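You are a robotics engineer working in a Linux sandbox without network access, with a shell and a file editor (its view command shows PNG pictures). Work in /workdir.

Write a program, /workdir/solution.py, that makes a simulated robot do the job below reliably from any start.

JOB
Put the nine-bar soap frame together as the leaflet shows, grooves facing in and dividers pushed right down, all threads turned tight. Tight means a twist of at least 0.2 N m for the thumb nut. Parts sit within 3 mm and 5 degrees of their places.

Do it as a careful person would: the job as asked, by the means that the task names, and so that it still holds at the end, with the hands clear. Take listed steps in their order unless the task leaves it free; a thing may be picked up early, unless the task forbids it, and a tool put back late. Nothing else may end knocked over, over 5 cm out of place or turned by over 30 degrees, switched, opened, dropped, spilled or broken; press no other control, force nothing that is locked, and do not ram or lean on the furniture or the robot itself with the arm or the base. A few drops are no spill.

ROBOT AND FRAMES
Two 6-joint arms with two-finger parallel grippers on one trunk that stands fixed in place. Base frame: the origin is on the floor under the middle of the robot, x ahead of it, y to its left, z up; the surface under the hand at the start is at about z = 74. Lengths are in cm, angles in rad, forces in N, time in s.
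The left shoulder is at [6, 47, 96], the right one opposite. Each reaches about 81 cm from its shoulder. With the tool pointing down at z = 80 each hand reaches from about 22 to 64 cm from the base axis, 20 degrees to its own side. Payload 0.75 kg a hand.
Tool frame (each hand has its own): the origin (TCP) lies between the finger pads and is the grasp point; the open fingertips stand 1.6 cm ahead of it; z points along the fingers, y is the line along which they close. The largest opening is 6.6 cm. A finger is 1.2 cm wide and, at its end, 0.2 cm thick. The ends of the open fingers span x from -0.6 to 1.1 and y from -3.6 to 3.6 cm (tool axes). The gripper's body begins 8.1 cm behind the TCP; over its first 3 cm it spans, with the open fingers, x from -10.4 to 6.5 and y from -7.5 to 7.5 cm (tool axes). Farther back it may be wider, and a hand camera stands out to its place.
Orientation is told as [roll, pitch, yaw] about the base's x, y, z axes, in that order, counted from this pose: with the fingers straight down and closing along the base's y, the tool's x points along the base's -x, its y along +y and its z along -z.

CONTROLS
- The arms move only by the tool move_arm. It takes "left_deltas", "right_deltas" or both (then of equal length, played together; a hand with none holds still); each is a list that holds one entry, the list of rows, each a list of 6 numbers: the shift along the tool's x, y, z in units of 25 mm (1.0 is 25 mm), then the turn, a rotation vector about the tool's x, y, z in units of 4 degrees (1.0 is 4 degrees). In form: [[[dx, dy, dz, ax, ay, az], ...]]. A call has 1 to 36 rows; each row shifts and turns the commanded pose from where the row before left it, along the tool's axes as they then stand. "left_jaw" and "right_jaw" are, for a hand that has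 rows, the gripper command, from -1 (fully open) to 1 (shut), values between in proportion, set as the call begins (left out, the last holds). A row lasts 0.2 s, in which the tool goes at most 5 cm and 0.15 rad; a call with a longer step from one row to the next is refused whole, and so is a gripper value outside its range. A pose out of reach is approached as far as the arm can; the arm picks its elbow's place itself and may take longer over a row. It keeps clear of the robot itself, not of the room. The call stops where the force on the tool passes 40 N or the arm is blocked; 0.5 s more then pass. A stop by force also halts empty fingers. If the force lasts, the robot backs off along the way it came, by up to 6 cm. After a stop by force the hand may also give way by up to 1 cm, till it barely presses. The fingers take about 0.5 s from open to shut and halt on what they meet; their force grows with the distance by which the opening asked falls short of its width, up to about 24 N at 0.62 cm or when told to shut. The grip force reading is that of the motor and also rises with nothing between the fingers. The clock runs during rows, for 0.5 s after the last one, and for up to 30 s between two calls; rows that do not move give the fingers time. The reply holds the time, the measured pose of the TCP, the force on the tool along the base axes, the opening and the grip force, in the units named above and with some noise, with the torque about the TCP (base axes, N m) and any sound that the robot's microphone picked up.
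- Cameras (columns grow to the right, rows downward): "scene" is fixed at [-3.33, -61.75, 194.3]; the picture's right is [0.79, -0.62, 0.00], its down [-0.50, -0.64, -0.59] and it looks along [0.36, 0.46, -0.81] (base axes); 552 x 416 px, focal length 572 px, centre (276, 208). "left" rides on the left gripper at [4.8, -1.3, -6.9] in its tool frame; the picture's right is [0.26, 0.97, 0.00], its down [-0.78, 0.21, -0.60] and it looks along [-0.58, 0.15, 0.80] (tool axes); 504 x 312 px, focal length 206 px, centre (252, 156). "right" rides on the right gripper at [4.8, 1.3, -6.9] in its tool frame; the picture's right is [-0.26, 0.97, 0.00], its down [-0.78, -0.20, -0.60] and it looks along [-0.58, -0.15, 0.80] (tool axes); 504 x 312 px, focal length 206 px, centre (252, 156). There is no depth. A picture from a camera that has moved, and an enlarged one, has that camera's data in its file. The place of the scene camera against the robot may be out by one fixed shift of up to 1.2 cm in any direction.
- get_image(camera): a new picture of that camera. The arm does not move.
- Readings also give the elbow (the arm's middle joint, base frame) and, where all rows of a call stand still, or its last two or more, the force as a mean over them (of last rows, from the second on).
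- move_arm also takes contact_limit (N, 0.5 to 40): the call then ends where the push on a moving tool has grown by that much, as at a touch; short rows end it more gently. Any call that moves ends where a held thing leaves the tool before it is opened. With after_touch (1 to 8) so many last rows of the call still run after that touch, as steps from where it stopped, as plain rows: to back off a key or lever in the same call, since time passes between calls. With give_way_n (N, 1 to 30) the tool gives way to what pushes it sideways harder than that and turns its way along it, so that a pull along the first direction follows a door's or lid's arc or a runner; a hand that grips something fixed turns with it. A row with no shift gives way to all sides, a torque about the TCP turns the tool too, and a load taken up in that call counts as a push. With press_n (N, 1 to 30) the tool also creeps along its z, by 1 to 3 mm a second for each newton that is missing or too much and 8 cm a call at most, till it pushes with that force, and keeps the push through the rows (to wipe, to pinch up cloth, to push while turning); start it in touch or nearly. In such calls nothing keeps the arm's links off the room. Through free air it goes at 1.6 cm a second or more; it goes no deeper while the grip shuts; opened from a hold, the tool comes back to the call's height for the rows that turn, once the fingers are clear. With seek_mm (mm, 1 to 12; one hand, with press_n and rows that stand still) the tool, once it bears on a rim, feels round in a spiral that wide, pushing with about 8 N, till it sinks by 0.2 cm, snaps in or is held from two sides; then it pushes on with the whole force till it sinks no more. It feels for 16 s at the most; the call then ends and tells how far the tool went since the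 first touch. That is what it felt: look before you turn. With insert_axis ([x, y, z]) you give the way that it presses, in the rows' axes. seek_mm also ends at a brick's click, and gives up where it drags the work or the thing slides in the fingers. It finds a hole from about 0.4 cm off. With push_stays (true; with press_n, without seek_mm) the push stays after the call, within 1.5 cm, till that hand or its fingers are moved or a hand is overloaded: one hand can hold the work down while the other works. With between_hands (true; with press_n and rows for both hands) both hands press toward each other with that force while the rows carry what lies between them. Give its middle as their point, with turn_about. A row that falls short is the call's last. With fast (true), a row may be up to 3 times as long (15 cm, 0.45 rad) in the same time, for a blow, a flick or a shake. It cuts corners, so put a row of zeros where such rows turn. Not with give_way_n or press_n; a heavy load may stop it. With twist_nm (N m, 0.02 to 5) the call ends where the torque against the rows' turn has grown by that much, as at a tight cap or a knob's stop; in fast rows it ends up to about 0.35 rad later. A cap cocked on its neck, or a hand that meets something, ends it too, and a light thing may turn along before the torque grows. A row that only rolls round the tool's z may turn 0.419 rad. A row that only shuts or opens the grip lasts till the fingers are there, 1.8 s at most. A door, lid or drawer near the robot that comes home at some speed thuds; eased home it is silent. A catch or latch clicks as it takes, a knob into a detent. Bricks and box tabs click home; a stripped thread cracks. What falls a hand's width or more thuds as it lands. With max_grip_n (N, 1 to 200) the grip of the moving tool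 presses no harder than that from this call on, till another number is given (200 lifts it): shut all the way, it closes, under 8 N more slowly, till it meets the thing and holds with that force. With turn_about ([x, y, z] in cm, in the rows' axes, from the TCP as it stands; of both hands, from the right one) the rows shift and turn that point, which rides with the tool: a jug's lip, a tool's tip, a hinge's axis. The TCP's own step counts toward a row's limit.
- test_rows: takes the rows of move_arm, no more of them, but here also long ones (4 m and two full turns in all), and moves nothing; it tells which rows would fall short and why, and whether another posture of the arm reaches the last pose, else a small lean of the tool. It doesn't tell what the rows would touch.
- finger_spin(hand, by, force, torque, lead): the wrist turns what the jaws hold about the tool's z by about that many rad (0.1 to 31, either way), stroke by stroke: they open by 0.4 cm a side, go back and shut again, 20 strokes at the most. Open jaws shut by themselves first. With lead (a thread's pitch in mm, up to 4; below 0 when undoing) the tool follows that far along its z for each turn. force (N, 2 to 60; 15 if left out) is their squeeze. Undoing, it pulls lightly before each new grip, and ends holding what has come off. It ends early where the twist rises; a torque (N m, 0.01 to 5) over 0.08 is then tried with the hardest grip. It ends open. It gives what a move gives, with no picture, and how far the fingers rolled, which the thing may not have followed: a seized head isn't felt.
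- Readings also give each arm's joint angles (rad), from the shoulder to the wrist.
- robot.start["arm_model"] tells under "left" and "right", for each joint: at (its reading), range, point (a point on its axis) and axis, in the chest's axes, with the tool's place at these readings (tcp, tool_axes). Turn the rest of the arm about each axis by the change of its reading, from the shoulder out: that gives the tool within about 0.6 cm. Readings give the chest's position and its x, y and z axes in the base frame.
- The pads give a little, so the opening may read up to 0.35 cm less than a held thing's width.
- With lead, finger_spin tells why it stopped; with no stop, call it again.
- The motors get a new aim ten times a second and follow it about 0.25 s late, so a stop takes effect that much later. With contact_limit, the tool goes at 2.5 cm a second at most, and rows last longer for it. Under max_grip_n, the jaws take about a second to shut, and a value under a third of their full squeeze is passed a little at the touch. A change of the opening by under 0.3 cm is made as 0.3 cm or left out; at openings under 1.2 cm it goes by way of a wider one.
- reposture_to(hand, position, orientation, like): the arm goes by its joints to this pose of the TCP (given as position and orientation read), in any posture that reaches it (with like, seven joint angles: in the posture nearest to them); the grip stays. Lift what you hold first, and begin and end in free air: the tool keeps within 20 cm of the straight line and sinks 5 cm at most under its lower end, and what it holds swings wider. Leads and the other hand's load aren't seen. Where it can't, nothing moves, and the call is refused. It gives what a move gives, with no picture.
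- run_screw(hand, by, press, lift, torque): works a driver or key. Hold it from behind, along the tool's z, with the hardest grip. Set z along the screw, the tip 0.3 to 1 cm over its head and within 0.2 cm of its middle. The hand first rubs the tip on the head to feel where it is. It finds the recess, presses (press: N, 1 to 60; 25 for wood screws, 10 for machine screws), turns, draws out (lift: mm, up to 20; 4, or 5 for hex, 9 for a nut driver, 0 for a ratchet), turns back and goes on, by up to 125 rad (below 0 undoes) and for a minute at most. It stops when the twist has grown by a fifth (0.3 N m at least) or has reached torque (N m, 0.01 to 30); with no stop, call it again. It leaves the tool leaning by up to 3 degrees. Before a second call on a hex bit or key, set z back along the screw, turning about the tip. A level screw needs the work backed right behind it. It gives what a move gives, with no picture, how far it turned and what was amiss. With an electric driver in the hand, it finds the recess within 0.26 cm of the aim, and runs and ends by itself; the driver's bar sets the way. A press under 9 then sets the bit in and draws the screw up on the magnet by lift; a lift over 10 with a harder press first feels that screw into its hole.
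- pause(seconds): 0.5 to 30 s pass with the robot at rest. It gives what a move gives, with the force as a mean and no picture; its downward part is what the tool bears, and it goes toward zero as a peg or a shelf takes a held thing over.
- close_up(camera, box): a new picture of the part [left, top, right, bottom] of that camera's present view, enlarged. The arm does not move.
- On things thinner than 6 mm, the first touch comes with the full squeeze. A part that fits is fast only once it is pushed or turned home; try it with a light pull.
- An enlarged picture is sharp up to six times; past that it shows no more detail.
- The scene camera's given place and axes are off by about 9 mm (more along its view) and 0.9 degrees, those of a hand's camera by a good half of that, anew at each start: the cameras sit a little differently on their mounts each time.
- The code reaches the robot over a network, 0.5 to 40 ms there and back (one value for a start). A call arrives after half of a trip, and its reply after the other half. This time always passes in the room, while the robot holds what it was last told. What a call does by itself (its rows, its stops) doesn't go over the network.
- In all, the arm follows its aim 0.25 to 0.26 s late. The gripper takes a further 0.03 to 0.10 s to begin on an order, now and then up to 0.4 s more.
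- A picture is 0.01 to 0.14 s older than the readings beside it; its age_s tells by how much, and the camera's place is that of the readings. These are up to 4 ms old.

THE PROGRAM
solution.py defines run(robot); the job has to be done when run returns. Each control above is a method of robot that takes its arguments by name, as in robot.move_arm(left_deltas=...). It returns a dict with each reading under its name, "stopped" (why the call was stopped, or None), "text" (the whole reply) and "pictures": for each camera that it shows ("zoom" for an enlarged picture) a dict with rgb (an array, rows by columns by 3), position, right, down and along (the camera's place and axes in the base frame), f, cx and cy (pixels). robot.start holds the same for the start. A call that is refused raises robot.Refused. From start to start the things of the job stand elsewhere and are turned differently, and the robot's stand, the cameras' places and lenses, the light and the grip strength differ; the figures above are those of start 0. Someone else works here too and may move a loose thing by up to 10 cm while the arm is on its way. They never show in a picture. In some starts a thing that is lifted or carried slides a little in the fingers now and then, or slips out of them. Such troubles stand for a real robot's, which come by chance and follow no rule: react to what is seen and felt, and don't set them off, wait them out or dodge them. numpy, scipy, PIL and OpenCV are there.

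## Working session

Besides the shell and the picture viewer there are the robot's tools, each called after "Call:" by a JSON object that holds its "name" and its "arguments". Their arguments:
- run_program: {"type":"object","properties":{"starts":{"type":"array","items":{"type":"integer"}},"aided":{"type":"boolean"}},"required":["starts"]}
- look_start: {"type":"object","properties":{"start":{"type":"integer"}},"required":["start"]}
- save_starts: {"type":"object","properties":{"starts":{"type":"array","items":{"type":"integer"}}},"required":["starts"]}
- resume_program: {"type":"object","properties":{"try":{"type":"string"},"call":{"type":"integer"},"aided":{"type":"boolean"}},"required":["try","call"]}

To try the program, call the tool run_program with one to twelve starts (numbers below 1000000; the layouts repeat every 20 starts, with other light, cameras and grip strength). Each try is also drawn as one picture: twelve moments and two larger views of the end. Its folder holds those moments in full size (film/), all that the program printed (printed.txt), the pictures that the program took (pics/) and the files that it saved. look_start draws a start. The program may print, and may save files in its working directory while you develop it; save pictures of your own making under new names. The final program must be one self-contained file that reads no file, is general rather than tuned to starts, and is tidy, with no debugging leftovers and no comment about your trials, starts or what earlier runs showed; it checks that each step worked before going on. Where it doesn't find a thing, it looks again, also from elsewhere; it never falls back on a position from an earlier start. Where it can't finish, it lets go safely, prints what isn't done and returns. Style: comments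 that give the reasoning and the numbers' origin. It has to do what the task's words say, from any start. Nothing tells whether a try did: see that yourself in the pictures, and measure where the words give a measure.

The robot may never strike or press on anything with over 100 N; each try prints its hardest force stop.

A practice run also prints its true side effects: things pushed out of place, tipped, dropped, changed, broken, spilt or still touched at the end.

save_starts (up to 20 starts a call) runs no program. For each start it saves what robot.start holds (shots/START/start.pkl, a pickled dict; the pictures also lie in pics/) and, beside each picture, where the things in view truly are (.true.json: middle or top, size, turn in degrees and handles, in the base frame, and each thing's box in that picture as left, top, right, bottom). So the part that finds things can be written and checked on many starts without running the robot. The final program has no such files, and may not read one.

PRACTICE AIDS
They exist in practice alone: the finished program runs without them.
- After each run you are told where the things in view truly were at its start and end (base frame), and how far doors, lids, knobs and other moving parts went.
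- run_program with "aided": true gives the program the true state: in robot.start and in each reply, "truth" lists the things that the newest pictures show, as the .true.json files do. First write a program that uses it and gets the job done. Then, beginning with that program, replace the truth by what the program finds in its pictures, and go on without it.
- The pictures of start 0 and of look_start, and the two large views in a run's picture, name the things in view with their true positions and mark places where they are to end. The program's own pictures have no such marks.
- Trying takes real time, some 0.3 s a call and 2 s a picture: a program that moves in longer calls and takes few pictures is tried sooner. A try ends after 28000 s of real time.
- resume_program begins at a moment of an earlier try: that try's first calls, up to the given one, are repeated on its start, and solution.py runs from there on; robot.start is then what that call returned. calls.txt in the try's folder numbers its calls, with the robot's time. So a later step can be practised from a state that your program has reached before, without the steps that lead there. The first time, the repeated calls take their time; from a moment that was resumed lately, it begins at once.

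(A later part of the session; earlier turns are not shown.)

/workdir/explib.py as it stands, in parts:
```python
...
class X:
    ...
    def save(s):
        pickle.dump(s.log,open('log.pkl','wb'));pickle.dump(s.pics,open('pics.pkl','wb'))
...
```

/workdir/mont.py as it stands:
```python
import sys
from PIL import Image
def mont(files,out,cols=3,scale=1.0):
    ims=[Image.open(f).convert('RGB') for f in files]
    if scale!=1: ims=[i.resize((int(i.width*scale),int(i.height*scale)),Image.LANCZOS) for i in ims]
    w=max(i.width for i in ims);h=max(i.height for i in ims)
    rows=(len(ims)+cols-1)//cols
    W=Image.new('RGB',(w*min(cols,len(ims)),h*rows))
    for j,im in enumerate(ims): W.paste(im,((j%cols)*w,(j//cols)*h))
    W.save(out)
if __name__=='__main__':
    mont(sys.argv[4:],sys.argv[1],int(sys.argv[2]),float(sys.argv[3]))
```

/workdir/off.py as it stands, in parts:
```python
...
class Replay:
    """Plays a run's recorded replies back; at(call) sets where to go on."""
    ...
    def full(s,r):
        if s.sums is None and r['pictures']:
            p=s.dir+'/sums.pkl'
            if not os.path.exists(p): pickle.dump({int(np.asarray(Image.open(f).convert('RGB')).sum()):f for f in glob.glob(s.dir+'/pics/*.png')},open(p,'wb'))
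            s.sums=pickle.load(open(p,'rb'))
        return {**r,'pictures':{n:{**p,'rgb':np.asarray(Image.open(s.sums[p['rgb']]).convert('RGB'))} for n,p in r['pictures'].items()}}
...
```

```bash
cd /workdir && for s in 79 69 63; do echo "== $s"; grep -v -e measured -e 'stand by' -e checkpoint runs/028_start$s/log.txt | cut -c1-150 | head -24; done
```

```text
== 79
[20 300s] found ['nut']
[40 345s] found ['nut']
[40 346s] base goal [35.64  3.15 74.  ] [ 0.  0. 95.] []
[44 356s] wider base [  0.21   0.13 409.  ] [  0.38   0.26 360.  ]
[44 356s] TROUBLE a base is not where it was
[64 401s] refind short rack [0.55, np.float64(0.8), np.float64(0.79), np.float64(0.16), np.float64(0.14)]
[64 403s] relocated base ['nut']
[64 404s] base goal [34.5   2.15 74.  ] [ 0.  0. 90.] []
[68 414s] wider base [  0.15   0.11 412.  ] [  0.35   0.26 360.  ]
[68 414s] TROUBLE a base is not where it was
[87 438s] relocated base ['nut']
[87 438s] base goal [34.5   2.13 74.  ] [ 0.  0. 90.] []
[91 445s] wider base [  0.17   0.14 400.  ] [  0.33   0.18 354.  ]
[91 445s] TROUBLE a base is not where it was
[110 468s] relocated base ['nut']
[110 468s] base goal [34.5   2.12 74.  ] [ 0.  0. 90.] []
[114 474s] wider base [  0.23   0.16 399.  ] [  0.41   0.29 353.  ]
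[114 474s] TROUBLE a base is not where it was
[133 497s] relocated base ['nut']
[133 497s] base goal [34.5   2.11 74.  ] [ 0.  0. 90.] []
[137 506s] wider base [  0.2    0.12 401.  ] [  0.36   0.16 356.  ]
[137 506s] TROUBLE a base is not where it was
[156 529s] relocated base ['nut']
[156 530s] base goal [34.5  2.1 74. ] [ 0.  0. 90.] []
== 69
[20 243s] found ['nut']
[40 277s] found []
[40 278s] base goal [43.11 -4.06 74.  ] [  0.   0. 175.] []
[50 293s] shut base 3.02 [-0.04 -0.02 -0.03] [ 0.12 -0.07  0.19]
[51 293s] shut base 1.42 [-0.09  0.06 -0.05] [-0.15 -0.11  0.16]
[51 293s] pull [-13.21   4.01   0.08] [3.02, 1.42]
[52 296s] pull [-0.68  0.24  0.01] [3.02, 1.42]
[53 297s] pull [-0.12 -0.05 -0.  ] [3.02, 1.42]
[60 304s] wider base [  0.31   0.16 126.  ] [  0.8    0.74 127.  ]
[60 304s] base at [46.76 -4.22 74.  ] 174.42017043172433
[60 304s] base goal [43.11 -4.22 74.  ] [  0.   0. 175.] []
[63 313s] TROUBLE a base is not where it was
[78 360s] refind base [0.55, np.float64(0.75), np.float64(0.75), np.float64(0.75), np.float64(0.75)]
[78 360s] relocated base []
[78 361s] base goal False []
[78 361s] plan side left 0.5 True [0.87 0.   4.37] [179.56   0.   -12.56]
[81 368s] grooves [np.float64(13.0), np.float64(23.0)]
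[86 372s] shut side 0.99 [-0.1  -0.03 -0.14] [ 0.01 -0.22  0.16]
[91 383s] over side [-0.15 -0.04  7.74 -0.15 -0.14  7.92]
[95 387s] wider base [  0.25   0.04 142.  ] [  0.97   0.93 165.  ]
[95 388s] wider side [ 0.4   0.17 55.  ] [ 0.95  0.75 22.  ]
[95 388s] over side [3.49 0.46 5.43 3.49 0.03 5.4 ]
[97 393s] TROUBLE a base is not where it was
[114 456s] refind base [0.55, np.float64(0.76), np.float64(0.76), np.float64(0.76), np.float64(0.76)]
== 63
[20 202s] found []
[20 205s] base goal [ 32.   -13.52  74.  ] [ 0.  0. 90.] [bar, nut]
[35 285s] shut bar 1.12 [ 0.13  0.1  -0.25] [-0.36  0.38  0.15]
[42 307s] handover right 1.4 [-1.2   1.22  0.59] [89.42 -0.2  -0.4 ] [3.35 0.   1.8 ] [  0. 180.   0.] [30.37 -8.21 95.58] [  26.96  -46.7  -112.74]
[52 317s] shut bar 1.91 [ 0.01 -0.09  0.09] [ 0.19 -0.02  0.16]
[56 322s] base goal [ 29.5  -12.59  74.  ] [ 0.  0. 90.] [nut]
[70 337s] put down bar [26.42 18.23 74.59] TRUE [26.7, 18.0, 74.6] y90.0 t180
[70 338s] base goal [ 29.5  -12.56  74.  ] [ 0.  0. 90.] [nut]
[78 361s] shut nut 2.48 [ 0.04 -0.01  0.03] [ 0.05 -0.02  0.28]
[87 371s] in hand [0.56 0.62 0.57 0.57 0.62 0.63 0.58 0.41 0.31]
[89 374s] wider nut [ 0.49  0.41 97.  ] [  0.57   0.49 104.  ]
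[99 383s] put down nut [ 26.6  -39.31  74.82] TRUE [26.5, -39.4, 74.8] y-53.0 t0
[99 384s] base goal [ 29.5  -12.59  74.  ] [ 0.  0. 90.] []
[109 395s] shut base 3.02 [-0.07  0.04 -0.01] [-0.1  -0.13 -0.23]
[110 396s] shut base 3.02 [0.03 0.05 0.14] [0.03 0.03 0.27]
[110 396s] pull [-16.1    2.99   0.05] [3.02, 3.02]
[111 399s] pull [-0.67  0.17  0.01] [3.02, 3.02]
[112 400s] pull [-0.11  0.05  0.01] [3.02, 3.02]
[119 407s] base at [ 29.68 -12.71  74.  ] 89.62320710106454
[119 407s] base goal False []
[119 409s] plan side left 1.1 True [-2.56  0.    4.27] [179.56   0.    12.56]
[123 416s] grooves [np.float64(12.0), np.float64(16.5)]
[130 420s] shut side 1.01 [ 0.02 -0.02 -0.13] [ 0.02 -0.06 -0.2 ]
[141 442s] in hand [0.27 0.24 0.32 0.38 0.45 0.42 0.27 0.28 0.27]
```

```bash
cd /workdir && cat ov.py off.py t5.py
```

```text
import sys,glob
from mont import mont
run="/tmp/ov" if sys.argv[1]=="off" else sorted(glob.glob("runs/*"+sys.argv[1]+"*"))[-1];fs=sorted(glob.glob(run+'/o*.jpg'))
sel=[]
for a in sys.argv[4:]:
    lo,_,hi=a.partition('-');sel+=[f for f in fs if int(lo)<=int(f[-8:-4])<=int(hi or lo)]
print(run,[f[-8:-4] for f in sel]);mont(sel,'view/a.png',int(sys.argv[2]),float(sys.argv[3]))
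# offline: load a checkpoint as `job`
import glob,os,sys
_src=''.join(open(f).read() for f in sorted(glob.glob('/workdir/src/[a-y]_*.py')))+open('/workdir/devhook.py').read().replace("open('log.txt','w')","sys.stdout")
exec(compile(_src,'sol','exec'))
def ck(run,call): return load_job(open(glob.glob(f'/workdir/runs/*{run}*/ck{call:04d}.bin')[0],'rb').read(),None)
OFFLINE=True
from PIL import Image
class Done(Exception): pass
class Replay:
    """Plays a run's recorded replies back; at(call) sets where to go on."""
    def __init__(s,run):
        s.dir=sorted(glob.glob(f'/workdir/runs/*{run}*'))[-1];s.log={};f=open(s.dir+'/replies.pkl','rb');s.sums=None;s.stop=1e9
        while True:
            try: e=pickle.load(f)
            except EOFError: break
            s.log[e[0] if e[1]!='start' else 'start']=e
    def full(s,r):
        if s.sums is None and r['pictures']:
            p=s.dir+'/sums.pkl'
            if not os.path.exists(p): pickle.dump({int(np.asarray(Image.open(f).convert('RGB')).sum()):f for f in glob.glob(s.dir+'/pics/*.png')},open(p,'wb'))
            s.sums=pickle.load(open(p,'rb'))
        return {**r,'pictures':{n:{**p,'rgb':np.asarray(Image.open(s.sums[p['rgb']]).convert('RGB'))} for n,p in r['pictures'].items()}}
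    @property
    def start(s): return s.full(s.log['start'][3])
    def __getattr__(s,n):
        def f(**k):
            e=s.log.get(NCALL[0])
            if not e or e[1]!=n or NCALL[0]>s.stop: raise Done(f'{NCALL[0]}: asked {n}, recorded {e and e[1]}')
            return s.full(e[3])
        return f
def again(run,call=0,stop=1e9):
    """The job as at a checkpoint, with a robot that replays the run; overlays go to /tmp/ov."""
    r=Replay(run);r.stop=stop;os.makedirs('/tmp/ov',exist_ok=True);os.chdir('/tmp/ov');os.system('rm -f /tmp/ov/*')
    if not call: NCALL[0]=0;return Job(r)
    return load_job(open(f'{r.dir}/ck{call:04d}.bin','rb').read(),r)
exec(open("dev.py").read());Finder.note=lambda *a:0
class Fake:
    def __init__(s,start,log): s.start=start;s.log=log;s.i=0
    def __getattr__(s,n):
        def f(**k):
            s.i+=1;return s.log[s.i-1][2]
        return f
def replay(st,verbose=False):
    start,log=pickle.load(open(glob.glob(f'runs/01[78]_start{st}/survey.pkl')[0],'rb'))
    r=Fake(start,log);c=Finder(r);c.verbose=verbose;views=[];cams={v:k for k,v in c.cameras.items()}
    while r.i<len(log):
        n,k,rep=log[r.i]
        if n=='get_image': views.append(c.picture(cams[k['camera']]))
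        else: c.call(n)
    return c,views
def report(st,c):
    ts=truth_things(st);out=[]
    for b in c.things:
        cand=[t for t in ts if KIND.get(t['name'])==b.kind]
        if not cand: continue
        t=min(cand,key=lambda t:norm(b.middle-t['centre']));e=norm(b.middle-t['centre'])
        tilt=np.arccos(abs(b.T[2,2]))/DEG;tt=min(t['tilt'],180-t['tilt'])
        if e>1.0 or abs(tilt-tt)>5: out.append(f'{b.kind} err {e:.1f} tilt {tilt:.0f}/{tt}')
    print(st,'missing',{k:n-len(c.all_of(k)) for k,n in STOCK.items() if n!=len(c.all_of(k))},out,flush=True)
if __name__=='__main__':
  for st in map(int,sys.argv[2:]):
    c,views=replay(st,sys.argv[1]=='v');t0=time.time()
    c.take_stock([views[4]]+views[:4]+views[5:]);c.find_front(views)
    rk=c.all_of('short rack')
    print('time',round(time.time()-t0),'front-rack',rk and round(c.front-rk[0].at[0],1),end=' ');report(st,c)
  ims=[]
  for v in views:
    with c.posed(v.stance): ims.append(draw(v,c.things,c.scene,1))
  sheet(ims,4)
```

```bash
cd /workdir && python3 ov.py 028_start79 4 0.36 0-44
```

```text
runs/028_start79 ['0001', '0002', '0004', '0006', '0007', '0009', '0011', '0013', '0015', '0017', '0019', '0020', '0042', '0044']
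```

View /workdir/view/a.png

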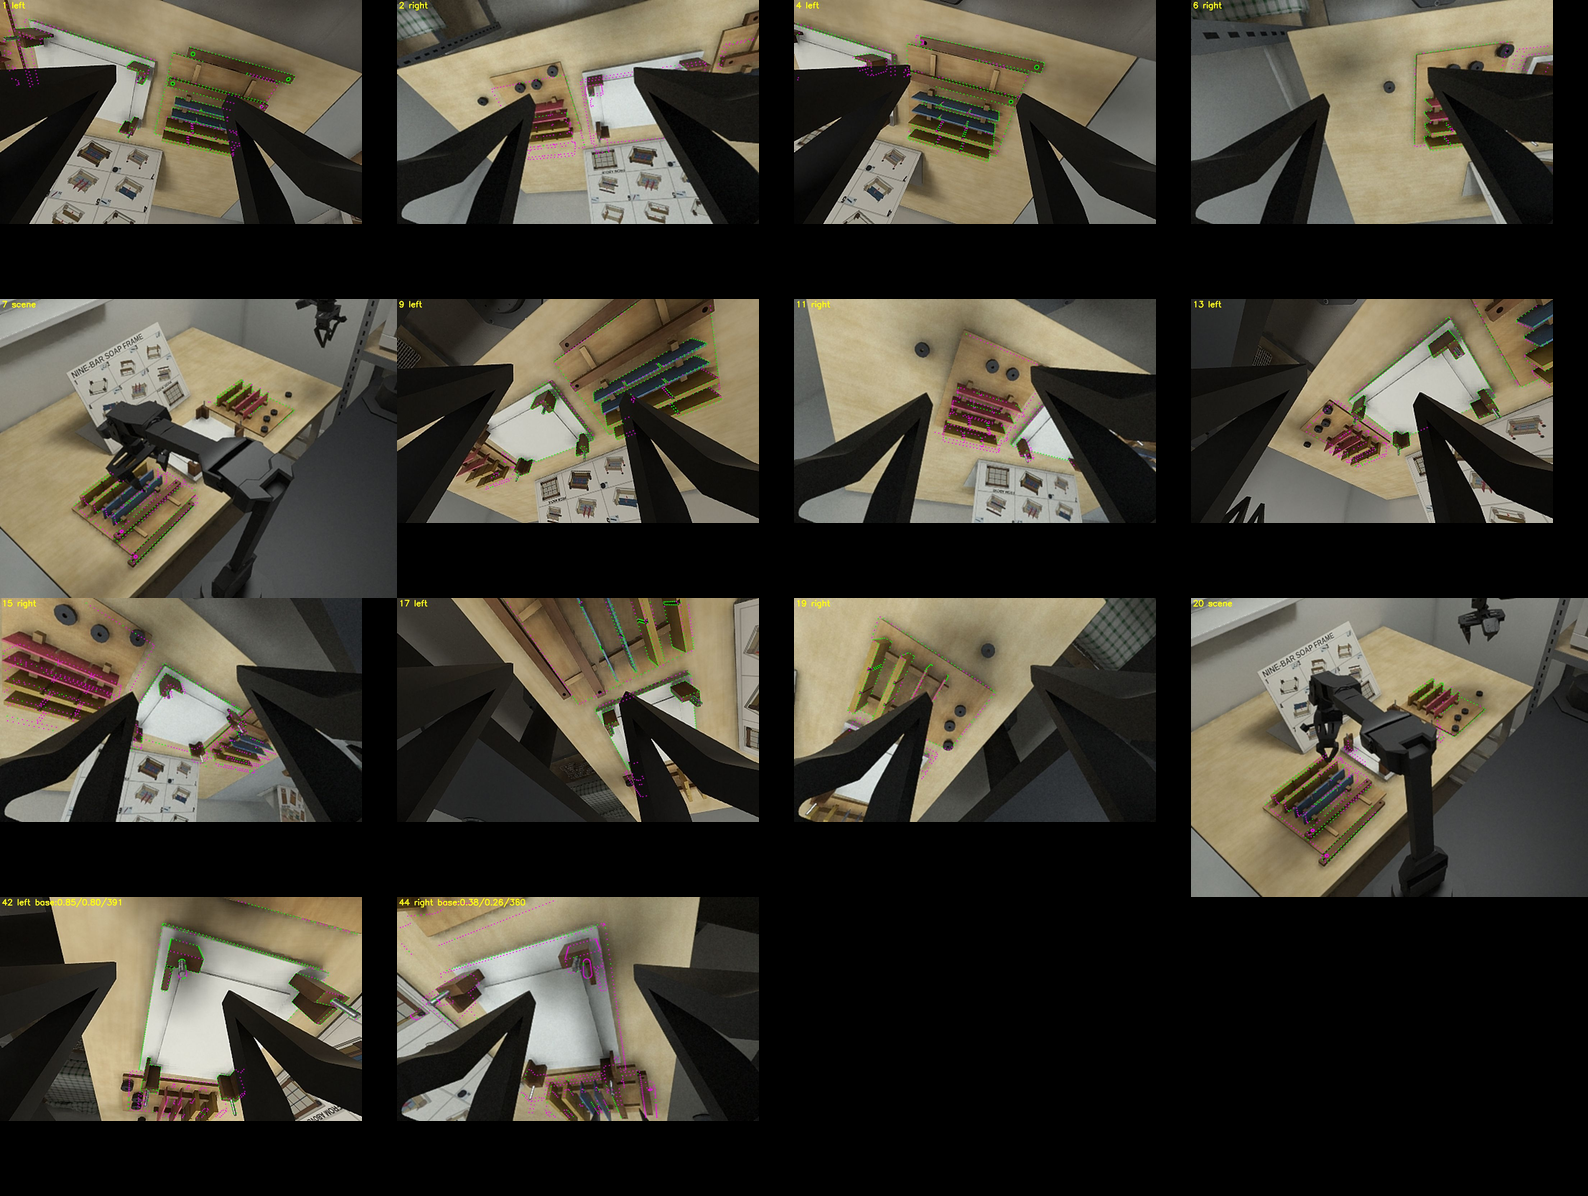

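```bash
cd /workdir && python3 ov.py 028_start69 4 0.36 44-97; grep -n -A12 'base at' runs/028_start69/log.txt | head -5; python3 - <<'E'
import pickle
f=open('/workdir/runs/028_start69/replies.pkl','rb')
last=None
while True:
    try: e=pickle.load(f)
    except EOFError: break
    r=e[3];t=r.get('truth') or []
    t=t['things'] if isinstance(t,dict) else t
    for x in t:
        if x['name']=='frame base':
            k=(tuple(x['centre']),x['yaw'],x['tilt'])
            if k!=last: print(e[0],e[1],k);last=k
E
```

```text
runs/028_start69 ['0045', '0058', '0059', '0060', '0063', '0071', '0073', '0076', '0078', '0080', '0083', '0090', '0091', '0093', '0094', '0095', '0097']
12:[60 304s] base at [46.76 -4.22 74.  ] 174.42017043172433
13-[60 304s] checkpoint t 139.8
14-[60 304s] base goal [43.11 -4.22 74.  ] [  0.   0. 175.] []
15-[63 313s] TROUBLE a base is not where it was
16-[78 360s] refind base [0.55, np.float64(0.75), np.float64(0.75), np.float64(0.75), np.float64(0.75)]
0 start ((57.2, -7.7, 78.4), 171.0, 0)
51 move_arm ((57.1, -7.7, 78.4), 171.0, 0)
52 move_arm ((44.6, -4.1, 78.4), 175.0, 0)
53 move_arm ((44.1, -3.8, 78.4), 176.0, 0)
54 move_arm ((44.0, -3.8, 78.4), 176.0, 0)
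96 move_arm ((44.1, -3.8, 78.4), 175.0, 0)
120 move_arm ((45.3, -3.4, 78.4), 171.0, 0)
125 move_arm ((45.4, -3.4, 78.4), 170.0, 0)
```

View /workdir/view/a.png

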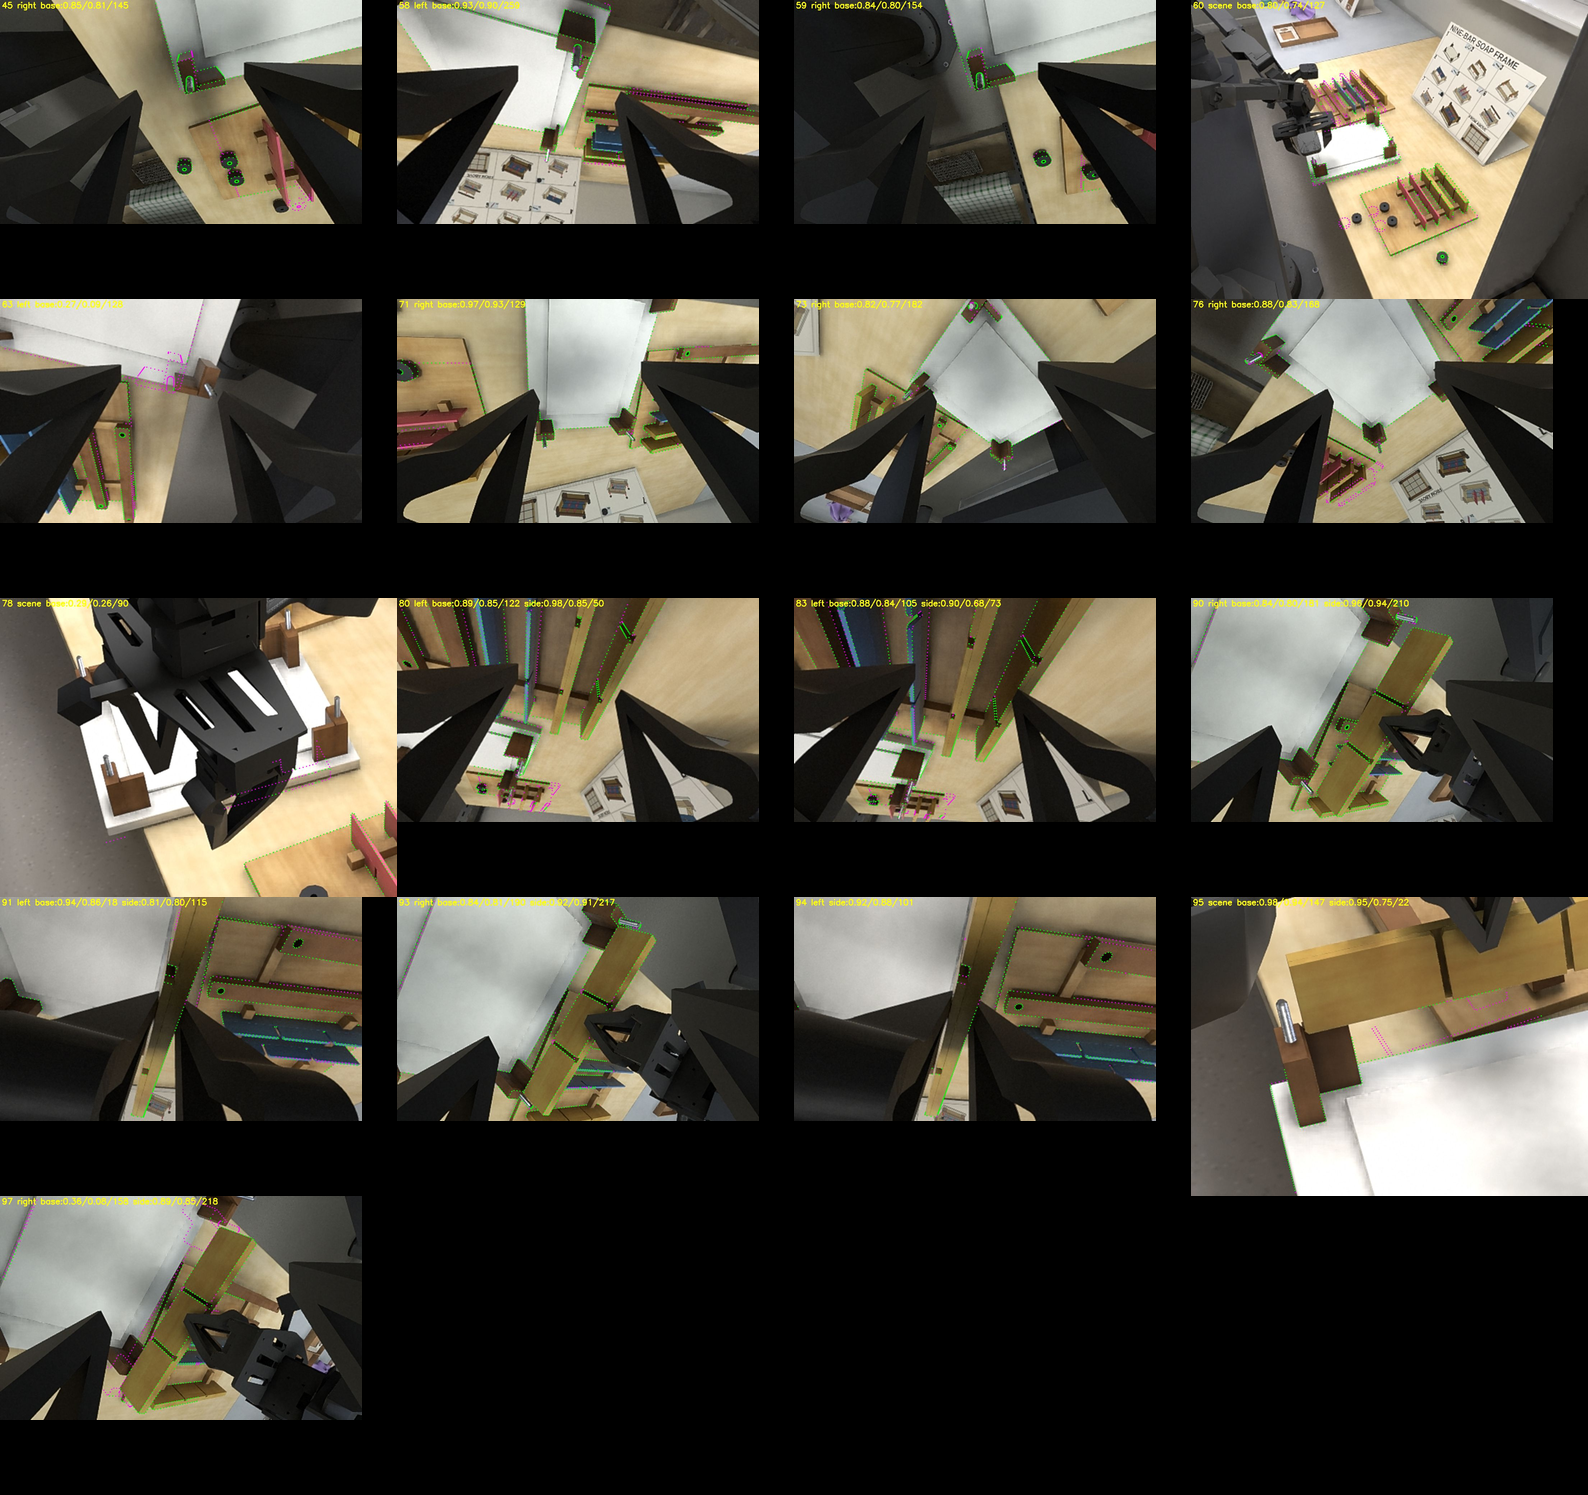

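```bash
cd /workdir && for s in 63; do echo "== $s"; grep -v -e 'stand by' -e checkpoint runs/028_start$s/log.txt | cut -c1-120 | sed -n '/^\[130/,/^\[175/p' | head -24; done;  python3 ov.py 028_start63 4 0.36 133-160
```

```text
== 63
[130 420s] shut side 1.01 [ 0.02 -0.02 -0.13] [ 0.02 -0.06 -0.2 ]
[138 439s] measured [np.False_, np.False_, np.True_]
[141 442s] in hand [0.27 0.24 0.32 0.38 0.45 0.42 0.27 0.28 0.27]
[144 447s] measured [np.False_, np.False_, np.True_]
[144 447s] over side [-0.55 -0.06  6.61 -0.53  0.18  7.41]
[148 452s] measured [np.True_, np.False_, np.True_]
[148 452s] over side [0.25 0.42 5.74 0.25 0.27 5.44]
[150 457s] wider side [  0.43   0.38 134.  ] [  0.58   0.55 110.  ]
[151 458s] wider side [  0.18   0.2  114.  ] [  0.57   0.57 127.  ]
[152 460s] wider side [  0.25   0.23 114.  ] [ 0.55  0.57 87.  ]
[152 460s] measured [np.True_, np.True_, np.True_]
[152 460s] over side [-0.07 -0.73  5.97 -0.03 -0.27  7.3 ]
[154 463s] wider side [  0.54   0.5  113.  ] [  0.84   0.5  128.  ]
[155 464s] wider side [  0.18   0.21 103.  ] [ 0.52  0.5  62.  ]
[156 465s] wider side [ 0.33  0.35 88.  ] [ 0.6   0.58 75.  ]
[156 465s] measured [np.True_, np.False_, np.True_]
[156 465s] over side [ 0.19  0.37  4.4   0.23 -0.08  3.18]
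[158 466s] servo [ 0.14 -0.08  3.17  0.14 -0.06  3.03]
[160 470s] wider side [  0.16   0.18 103.  ] [ 0.47  0.5  34.  ]
[161 472s] measured [np.True_, np.False_, np.False_]
[164 476s] in hand [0.3  0.38 0.46 0.54 0.61 0.47 0.32 0.29 0.3 ]
[166 480s] wider side [  0.15   0.17 103.  ] [ 0.23  0.26 73.  ]
[167 481s] measured [np.True_, np.False_, np.False_]
[167 481s] entered [0.05 0.15 3.69 0.08 0.11 2.55]
runs/028_start63 ['0136', '0137', '0138', '0142', '0143', '0144', '0146', '0147', '0148', '0150', '0151', '0152', '0154', '0155', '0156', '0159', '0160']
```

View /workdir/view/a.png

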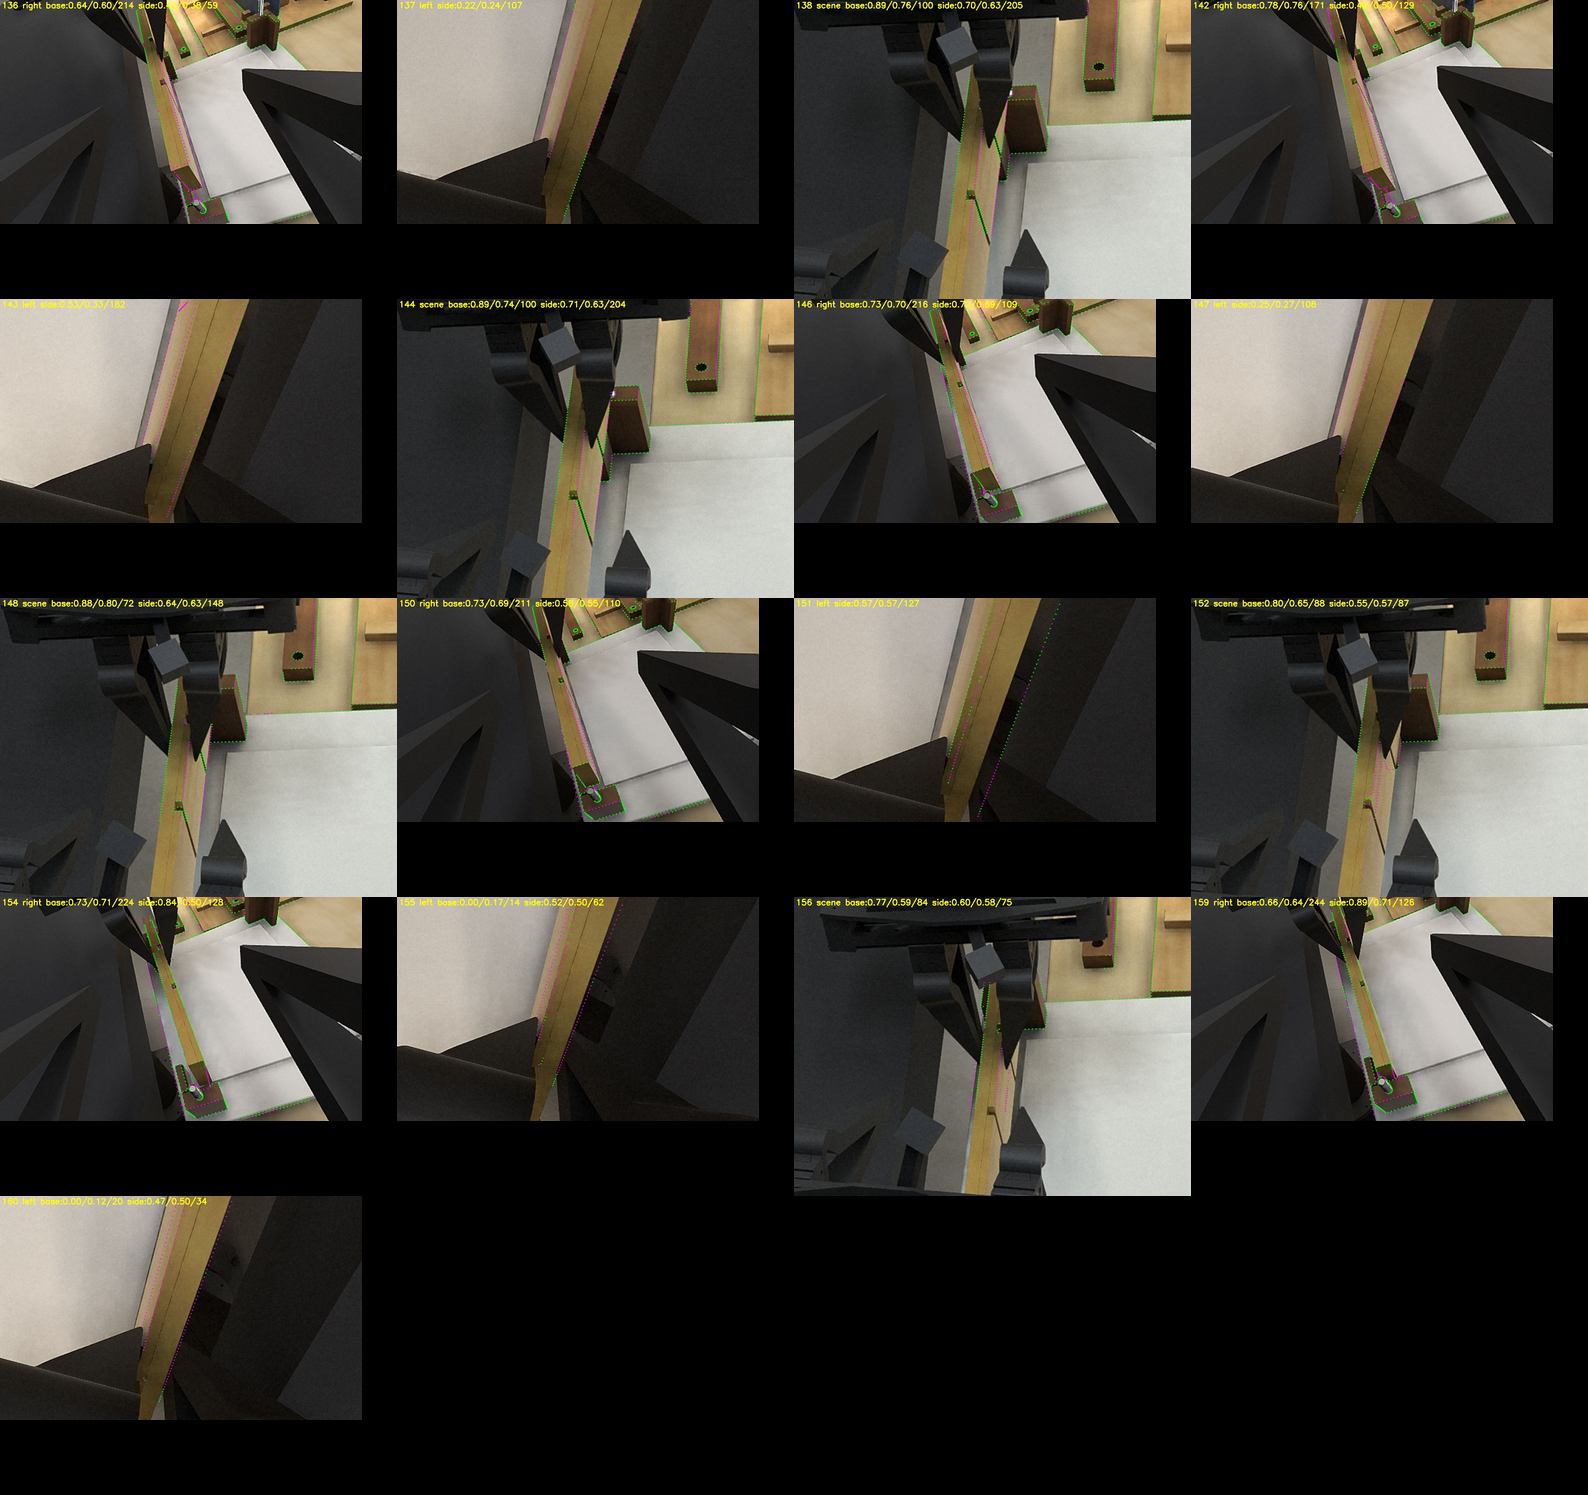

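```bash
cd /workdir && for s in 68 64 65 60 72; do echo "== $s"; grep -e TROUBLE -e stopped -e 'in hand' -e gone -e refind -e TEXT -e ' tight ' -e 'found' runs/028_start$s/log.txt | sed 's/np.float64//g' | cut -c1-130 | head -22; grep -c wider runs/028_start$s/log.txt; done
```

```text
== 68
[20 198s] found []
[37 239s] in hand [0.5  0.61 0.66 0.66 0.66 0.65 0.6  0.43 0.32]
[235 490s] in hand [0.19 0.25 0.3  0.51 0.6  0.45 0.27 0.27 0.25]
[241 500s] TROUBLE a base is not where it was
[255 529s] in hand [0.2  0.25 0.34 0.48 0.65 0.47 0.29 0.25 0.26]
[263 538s] in hand [0.19 0.26 0.33 0.52 0.62 0.47 0.3  0.27 0.25]
[274 550s] in hand [0.19 0.25 0.34 0.5  0.6  0.45 0.3  0.26 0.27]
[282 561s] in hand [0.2  0.26 0.33 0.52 0.61 0.47 0.29 0.27 0.25]
[290 570s] in hand [0.2  0.26 0.34 0.53 0.61 0.46 0.29 0.24 0.25]
[297 578s] TROUBLE a base is not where it was
[322 617s] in hand [0.2  0.25 0.36 0.49 0.59 0.47 0.28 0.24 0.27]
[331 627s] TROUBLE the end does not sit in its place: [[-0.09  0.21 -0.28]
[353 652s] in hand [0.21 0.25 0.32 0.48 0.64 0.46 0.29 0.26 0.28]
[361 662s] in hand [0.18 0.27 0.34 0.5  0.61 0.47 0.27 0.25 0.22]
[375 676s] in hand [0.22 0.28 0.33 0.48 0.59 0.46 0.3  0.26 0.27]
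[383 687s] in hand [0.19 0.25 0.32 0.52 0.62 0.49 0.29 0.26 0.25]
[391 697s] in hand [0.18 0.26 0.3  0.53 0.61 0.48 0.27 0.26 0.24]
[403 710s] in hand [0.19 0.27 0.34 0.49 0.59 0.46 0.28 0.27 0.27]
[412 721s] TROUBLE a end is not where it was
[432 763s] TROUBLE the end has its grooves on the other side
[458 790s] TROUBLE a base is not where it was
[464 813s] refind base [0.55, (0.49), (0.08), (0.09), (0.03)]
19
== 64
[20 164s] found []
[163 360s] TROUBLE a base is not where it was
[398 674s] TROUBLE the fingers shut to 0.0 cm on the bar, which is 2.0 cm thick
[422 687s] TROUBLE the fingers shut to 0.0 cm on the bar, which is 2.0 cm thick
[446 698s] TROUBLE the fingers shut to 0.0 cm on the bar, which is 2.0 cm thick
[470 710s] TROUBLE the fingers shut to 0.0 cm on the bar, which is 2.0 cm thick
[494 722s] TROUBLE the fingers shut to 0.0 cm on the bar, which is 2.0 cm thick
[518 734s] TROUBLE the fingers shut to 0.0 cm on the bar, which is 2.0 cm thick
[542 745s] TROUBLE the fingers shut to 0.0 cm on the bar, which is 2.0 cm thick
[566 757s] TROUBLE the fingers shut to 0.0 cm on the bar, which is 2.0 cm thick
[590 770s] TROUBLE the fingers shut to 0.0 cm on the bar, which is 2.0 cm thick
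5
== 65
[20 195s] found []
[118 336s] stopped: stopped in row 6 (left hand): the held thing left the tool; the commanded pose is now the measured one
[118 336s] TROUBLE the arm was stopped: stopped in row 6 (left hand): the held thing left the tool; the commanded pose is now the 
[193 464s] in hand [0.29 0.32 0.38 0.44 0.61 0.59 0.46 0.39 0.47]
[229 518s] TROUBLE a base is not where it was
[424 764s] stopped: stopped in row 4 (right hand): the force on the tool passed its limit at 48 N (the readings are from after the
[561 916s] TROUBLE a base is not where it was
[762 1154s] tight 40.1 0.75 [-0.02  0.01  0.04] TRUE [41.0, -26.0, 82.2] y83.0 t0
[836 1259s] tight 39.1 0.49 [-0.02  0.05  0.03] TRUE [24.6, -25.5, 82.2] y23.0 t0
[927 1379s] tight 43.0 0.43 [0.   0.01 0.03] TRUE [41.7, -2.6, 82.2] y-34.0 t0
[1010 1497s] tight 41.2 0.65 [0.02 0.03 0.04] TRUE [25.9, -1.7, 82.2] y-13.0 t0
16
== 60
[20 174s] found []
[166 385s] in hand [0.21 0.26 0.33 0.48 0.45 0.4  0.29 0.29 0.31]
[191 422s] in hand [0.22 0.26 0.35 0.48 0.44 0.39 0.29 0.3  0.29]
[205 450s] in hand [0.16 0.22 0.32 0.44 0.46 0.39 0.28 0.27 0.3 ]
[222 478s] in hand [0.21 0.22 0.29 0.47 0.47 0.39 0.3  0.27 0.25]
[236 499s] in hand [0.2  0.25 0.35 0.44 0.45 0.39 0.29 0.27 0.26]
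[256 529s] TROUBLE a base is not where it was
[284 557s] in hand [0.34 0.38 0.36 0.49 0.55 0.44 0.34 0.29 0.31]
[292 566s] in hand [0.32 0.36 0.32 0.44 0.45 0.43 0.3  0.28 0.24]
[302 577s] in hand [0.26 0.31 0.28 0.35 0.41 0.38 0.25 0.28 0.23]
[757 1121s] tight 39.5 0.52 [-0.02  0.    0.02] TRUE [25.6, -7.2, 81.9] y116.0 t1
[824 1212s] tight 39.5 0.47 [-0.02  0.03  0.02] TRUE [25.6, 8.9, 81.9] y26.0 t1
[966 1378s] tight 40.9 0.48 [0.01 0.   0.05] TRUE [49.4, -7.3, 82.2] y-100.0 t1
[1069 1530s] TROUBLE a base is not where it was
[1091 1552s] tight 0.7 0.42 [0.02 0.01 0.05] TRUE [49.5, 8.5, 82.2] y-146.0 t1
38
== 72
[20 190s] found []
[124 330s] in hand [0.34 0.33 0.34 0.43 0.51 0.41 0.33 0.3  0.33]
[142 352s] in hand [0.35 0.44 0.45 0.5  0.51 0.49 0.43 0.26 0.3 ]
[166 380s] in hand [0.33 0.38 0.43 0.5  0.54 0.48 0.41 0.27 0.29]
[558 905s] TROUBLE a nut is not where it was
[599 949s] TROUBLE a base is not where it was
[732 1124s] tight 39.4 0.48 [-0.05 -0.01  0.02] TRUE [45.3, -14.5, 82.2] y41.0 t0
[803 1223s] tight 40.1 0.44 [-0.04  0.02  0.02] TRUE [28.7, -13.9, 82.2] y21.0 t0
[868 1319s] tight 39.1 0.51 [ 0.02 -0.02  0.04] TRUE [45.6, 9.2, 82.2] y-112.0 t0
[936 1421s] tight 40.1 0.54 [0.01 0.02 0.07] TRUE [29.9, 10.0, 82.2] y-44.0 t0
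13
```

```bash
cd /workdir && grep -v -e 'stand by' -e checkpoint runs/028_start64/log.txt | cut -c1-150 | sed -n '/^\[37[0-9]/,/^\[400/p' | tail -8; grep -v -e 'stand by' -e checkpoint runs/028_start65/log.txt | cut -c1-170 | sed -n -e '/^\[10[0-9] /,/^\[160/p' | head -14;  grep -v -e 'stand by' -e checkpoint -e measured runs/028_start65/log.txt | cut -c1-150 | sed -n -e '/^\[4[0-2][0-9] /p'; python3 ov.py 028_start68 4 0.36 232-241 330-331
```

```text
[542 745s] TROUBLE the fingers shut to 0.0 cm on the bar, which is 2.0 cm thick
[547 749s] plan bar left 3.9 True [-1.76  0.    2.24] [178.25   0.    25.05]
[566 757s] shut bar 0.0 [ 1.65 -2.61 -5.92] [8.04 2.72 2.96]
[566 757s] TROUBLE the fingers shut to 0.0 cm on the bar, which is 2.0 cm thick
[571 762s] plan bar left 3.9 True [-1.76  0.    2.24] [178.25   0.    25.05]
[590 770s] shut bar 0.0 [ 1.4  -2.57 -6.1 ] [7.28 2.43 3.37]
[590 770s] TROUBLE the fingers shut to 0.0 cm on the bar, which is 2.0 cm thick
[597 775s] end
[100 310s] down [0.05 0.1  0.21 0.05 0.12 0.11]
[106 318s] measured [np.True_, np.True_, np.True_]
[106 318s] seated side [ 0.04  0.09 -0.02  0.04  0.1   0.02] TRUE [25.1, -13.6, 77.9] y89.0 t0
[106 322s] plan side left 6.7 True [5.08 0.   4.17] [  -0. -150.   -0.]
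[109 327s] grooves [np.float64(9.5), np.float64(16.0)]
[114 334s] measured [np.True_, np.True_, np.True_]
[117 336s] shut side 1.01 [ 0.06 -0.02  0.04] [-0.03  0.24  0.02]
[118 336s] stopped: stopped in row 6 (left hand): the held thing left the tool; the commanded pose is now the measured one
[118 336s] TROUBLE the arm was stopped: stopped in row 6 (left hand): the held thing left the tool; the commanded pose is now the measured one
[133 379s] relocated side []
[133 383s] plan side left 6.7 True [5.08 0.   4.17] [  -0. -150.   -0.]
[138 395s] measured [np.True_, np.True_, np.True_]
[139 395s] grooves [np.float64(-11.0), np.float64(2.0)]
[144 398s] shut side 1.01 [ 0.02 -0.02 -0.05] [-0.27 -0.07 -0.11]
[404 738s] shut cross divider 0.2 [0.03 0.01 0.05] [-0.04  0.03  0.22]
[411 753s] over cross divider [ 0.12 -0.39  7.    0.12 -0.31  6.93]
[415 756s] over cross divider [-0.13  0.02  4.77 -0.13 -0.02  4.76]
[416 757s] servo [-0.12 -0.15  4.56 -0.12 -0.2   4.6 ]
[417 757s] servo [-0.03 -0.07  4.62 -0.03 -0.08  4.6 ]
[418 758s] servo [ 0.08 -0.06  4.14  0.08 -0.01  4.1 ]
[419 759s] servo [ 0.09 -0.09  3.52  0.09 -0.1   3.59]
[422 761s] entered [ 0.14 -0.11  3.49  0.14 -0.15  3.54]
[424 764s] down [ 0.21  0.06  0.06  0.21  0.05 -0.1 ]
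runs/028_start68 ['0232', '0236', '0237', '0241', '0330', '0331']
```

View /workdir/view/a.png

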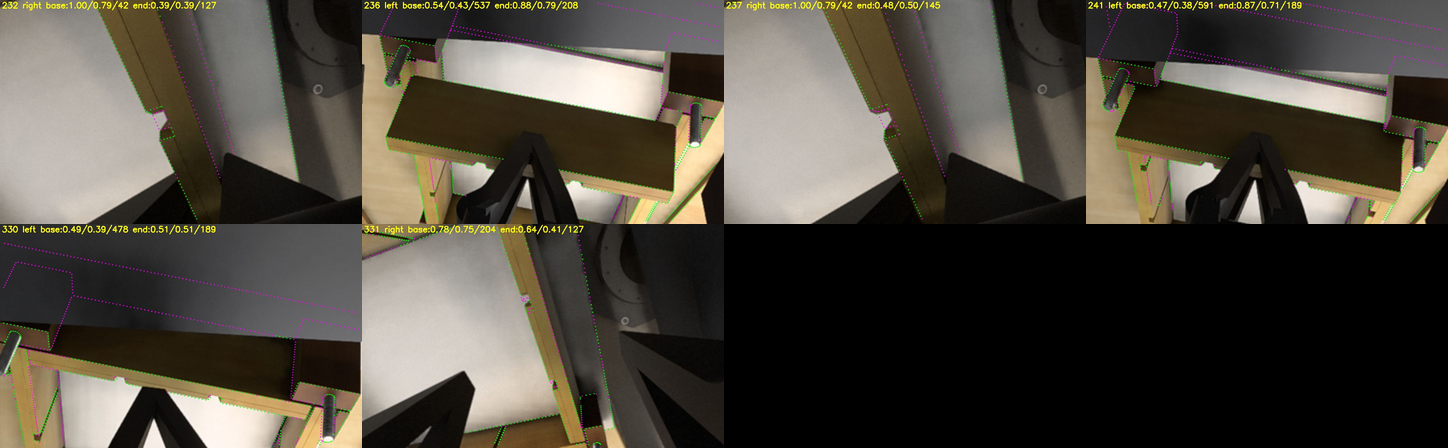

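```bash
cd /workdir && python3 - <<'E'
from off import *
r=Replay('028_start64')
for n in (570,572,574,577,583,589):
    e=r.log[n];print(n,e[1],e[3]['left_position'],e[3]['left_joint angles'],e[3]['left_wrist_force'],e[3]['left_elbow'],[l[:260] for l in e[3]['text'].split('\n') if ':' not in l[:24] or 'note' in l[:10]])
print(r.log[583][3]['text'][:900])
r2=Replay('028_start68')
ims=[r2.full(r2.log[n][3])['pictures'] for n in (233,234,235)]
print(r2.log[234][3]['left_position'],r2.log[234][3]['left_orientation'],r2.log[234][3]['left_joint angles'],r2.log[234][3]['right_position'])
a=[cv2.resize(list(p.values())[0]['rgb'],(504,312)) for p in ims]
a.append(cv2.resize(np.asarray(Image.open(sorted(glob.glob('runs/028_start64/film/*'))[-3]).convert('RGB')),(504,312)))
Image.fromarray(np.vstack([np.hstack(a[:2]),np.hstack(a[2:])])).save('view/a.png')
E
```

```text
570 move_arm [23.26, 35.07, 83.72] [1.054, -0.063, 0.0, 2.615, -0.677, 0.817, -0.017] [-1.3, 1.1, -1.1] [7.99, 43.5, 126.28] ["left joints allow a turn about the tool's z of: [2.967, -2.967]"]
572 move_arm [25.86, 34.56, 82.35] [1.044, 0.024, 0.0, 2.651, -1.002, 0.707, 0.33] [1.8, -3.3, -0.4] [9.41, 41.21, 125.79] ["left joints allow a turn about the tool's z of: [1.92, -2.618]"]
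574 move_arm [26.21, 34.58, 81.64] [1.03, 0.061, 0.0, 2.646, -1.04, 0.688, 0.363] [-1.0, 3.3, 5.1] [10.01, 40.3, 125.61] ["left hand out of reach, approached as far as the arm can: row 3 (row 3: the arm would meet the robot's body; short by 1.7 cm and 0.0 rad)", "left joints allow a turn about the tool's z of: [1.92, 0.0]"]
577 move_arm [25.43, 34.74, 81.41] [1.044, 0.065, 0.0, 2.644, -0.976, 0.696, 0.307] [-2.5, 3.5, 2.7] [10.01, 40.2, 125.59] ["left hand out of reach, approached as far as the arm can: row 2 (row 2: the arm would meet the robot's body; short by 2.2 cm and 0.035 rad)", "left joints allow a turn about the tool's z of: [1.92, 0.0]"]
583 move_arm [23.87, 34.95, 80.83] [1.052, 0.077, 0.0, 2.627, -0.822, 0.714, 0.18] [14.1, 0.4, -6.6] [10.1, 39.8, 125.49] ["left hand out of reach, approached as far as the arm can: row 1 (row 1: the arm would meet the robot's body; short by 1.7 cm and 0.07 rad)", "left joints allow a turn about the tool's z of: [0.0, -0.175]"]
589 move_arm [23.89, 34.92, 80.86] [1.054, 0.077, 0.0, 2.625, -0.822, 0.716, 0.173] [15.2, 1.8, -6.5] [10.1, 39.91, 125.52] ["left hand out of reach, approached as far as the arm can: row 1 (row 1: the arm would meet the robot's body; short by 2.8 cm and 0.087 rad)", "left joints allow a turn about the tool's z of: [0.0, -0.175]"]
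t: 895.3
left_position: [23.87, 34.95, 80.83]
left_orientation: [0.403, 0.317, -1.515]
left_wrist_force: [14.1, 0.4, -6.6]
left_ft_torque: [0.04, 0.13, 0.41]
left_grip_width: 3.2
left_grasp_force: 0.1
left_joint angles: [1.052, 0.077, 0.0, 2.627, -0.822, 0.714, 0.18]
left_elbow: [10.1, 39.8, 125.49]
left hand out of reach, approached as far as the arm can: row 1 (row 1: the arm would meet the robot's body; short by 1.7 cm and 0.07 rad)
right_position: [34.87, -5.6, 98.69]
right_orientation: [-0.548, -0.148, 2.423]
right_wrist_force: [1.1, 0.0, -0.2]
right_ft_torque: [0.01, 0.01, 0.01]
right_grip_width: 6.6
right_grasp_force: 0.0
right_joint angles: [0.929, 0.18, 0.0, 1.693, 0.131, 0.712, -1.527]
right_elbow: [12.69, -38.0, 124.5]
left joints allow a turn about the tool's z of: [0.0, -0.175]
chest position: [-0.0, 0.01, 95.99]
chest axes: [[1.0, 0.0, 0.0], [0.0, 1.0, 0.0], [0.0, 0.0, 1.0]Traceback (most recent call last):
  File "<stdin>", line 8, in <module>
KeyError: 'left_position'
```

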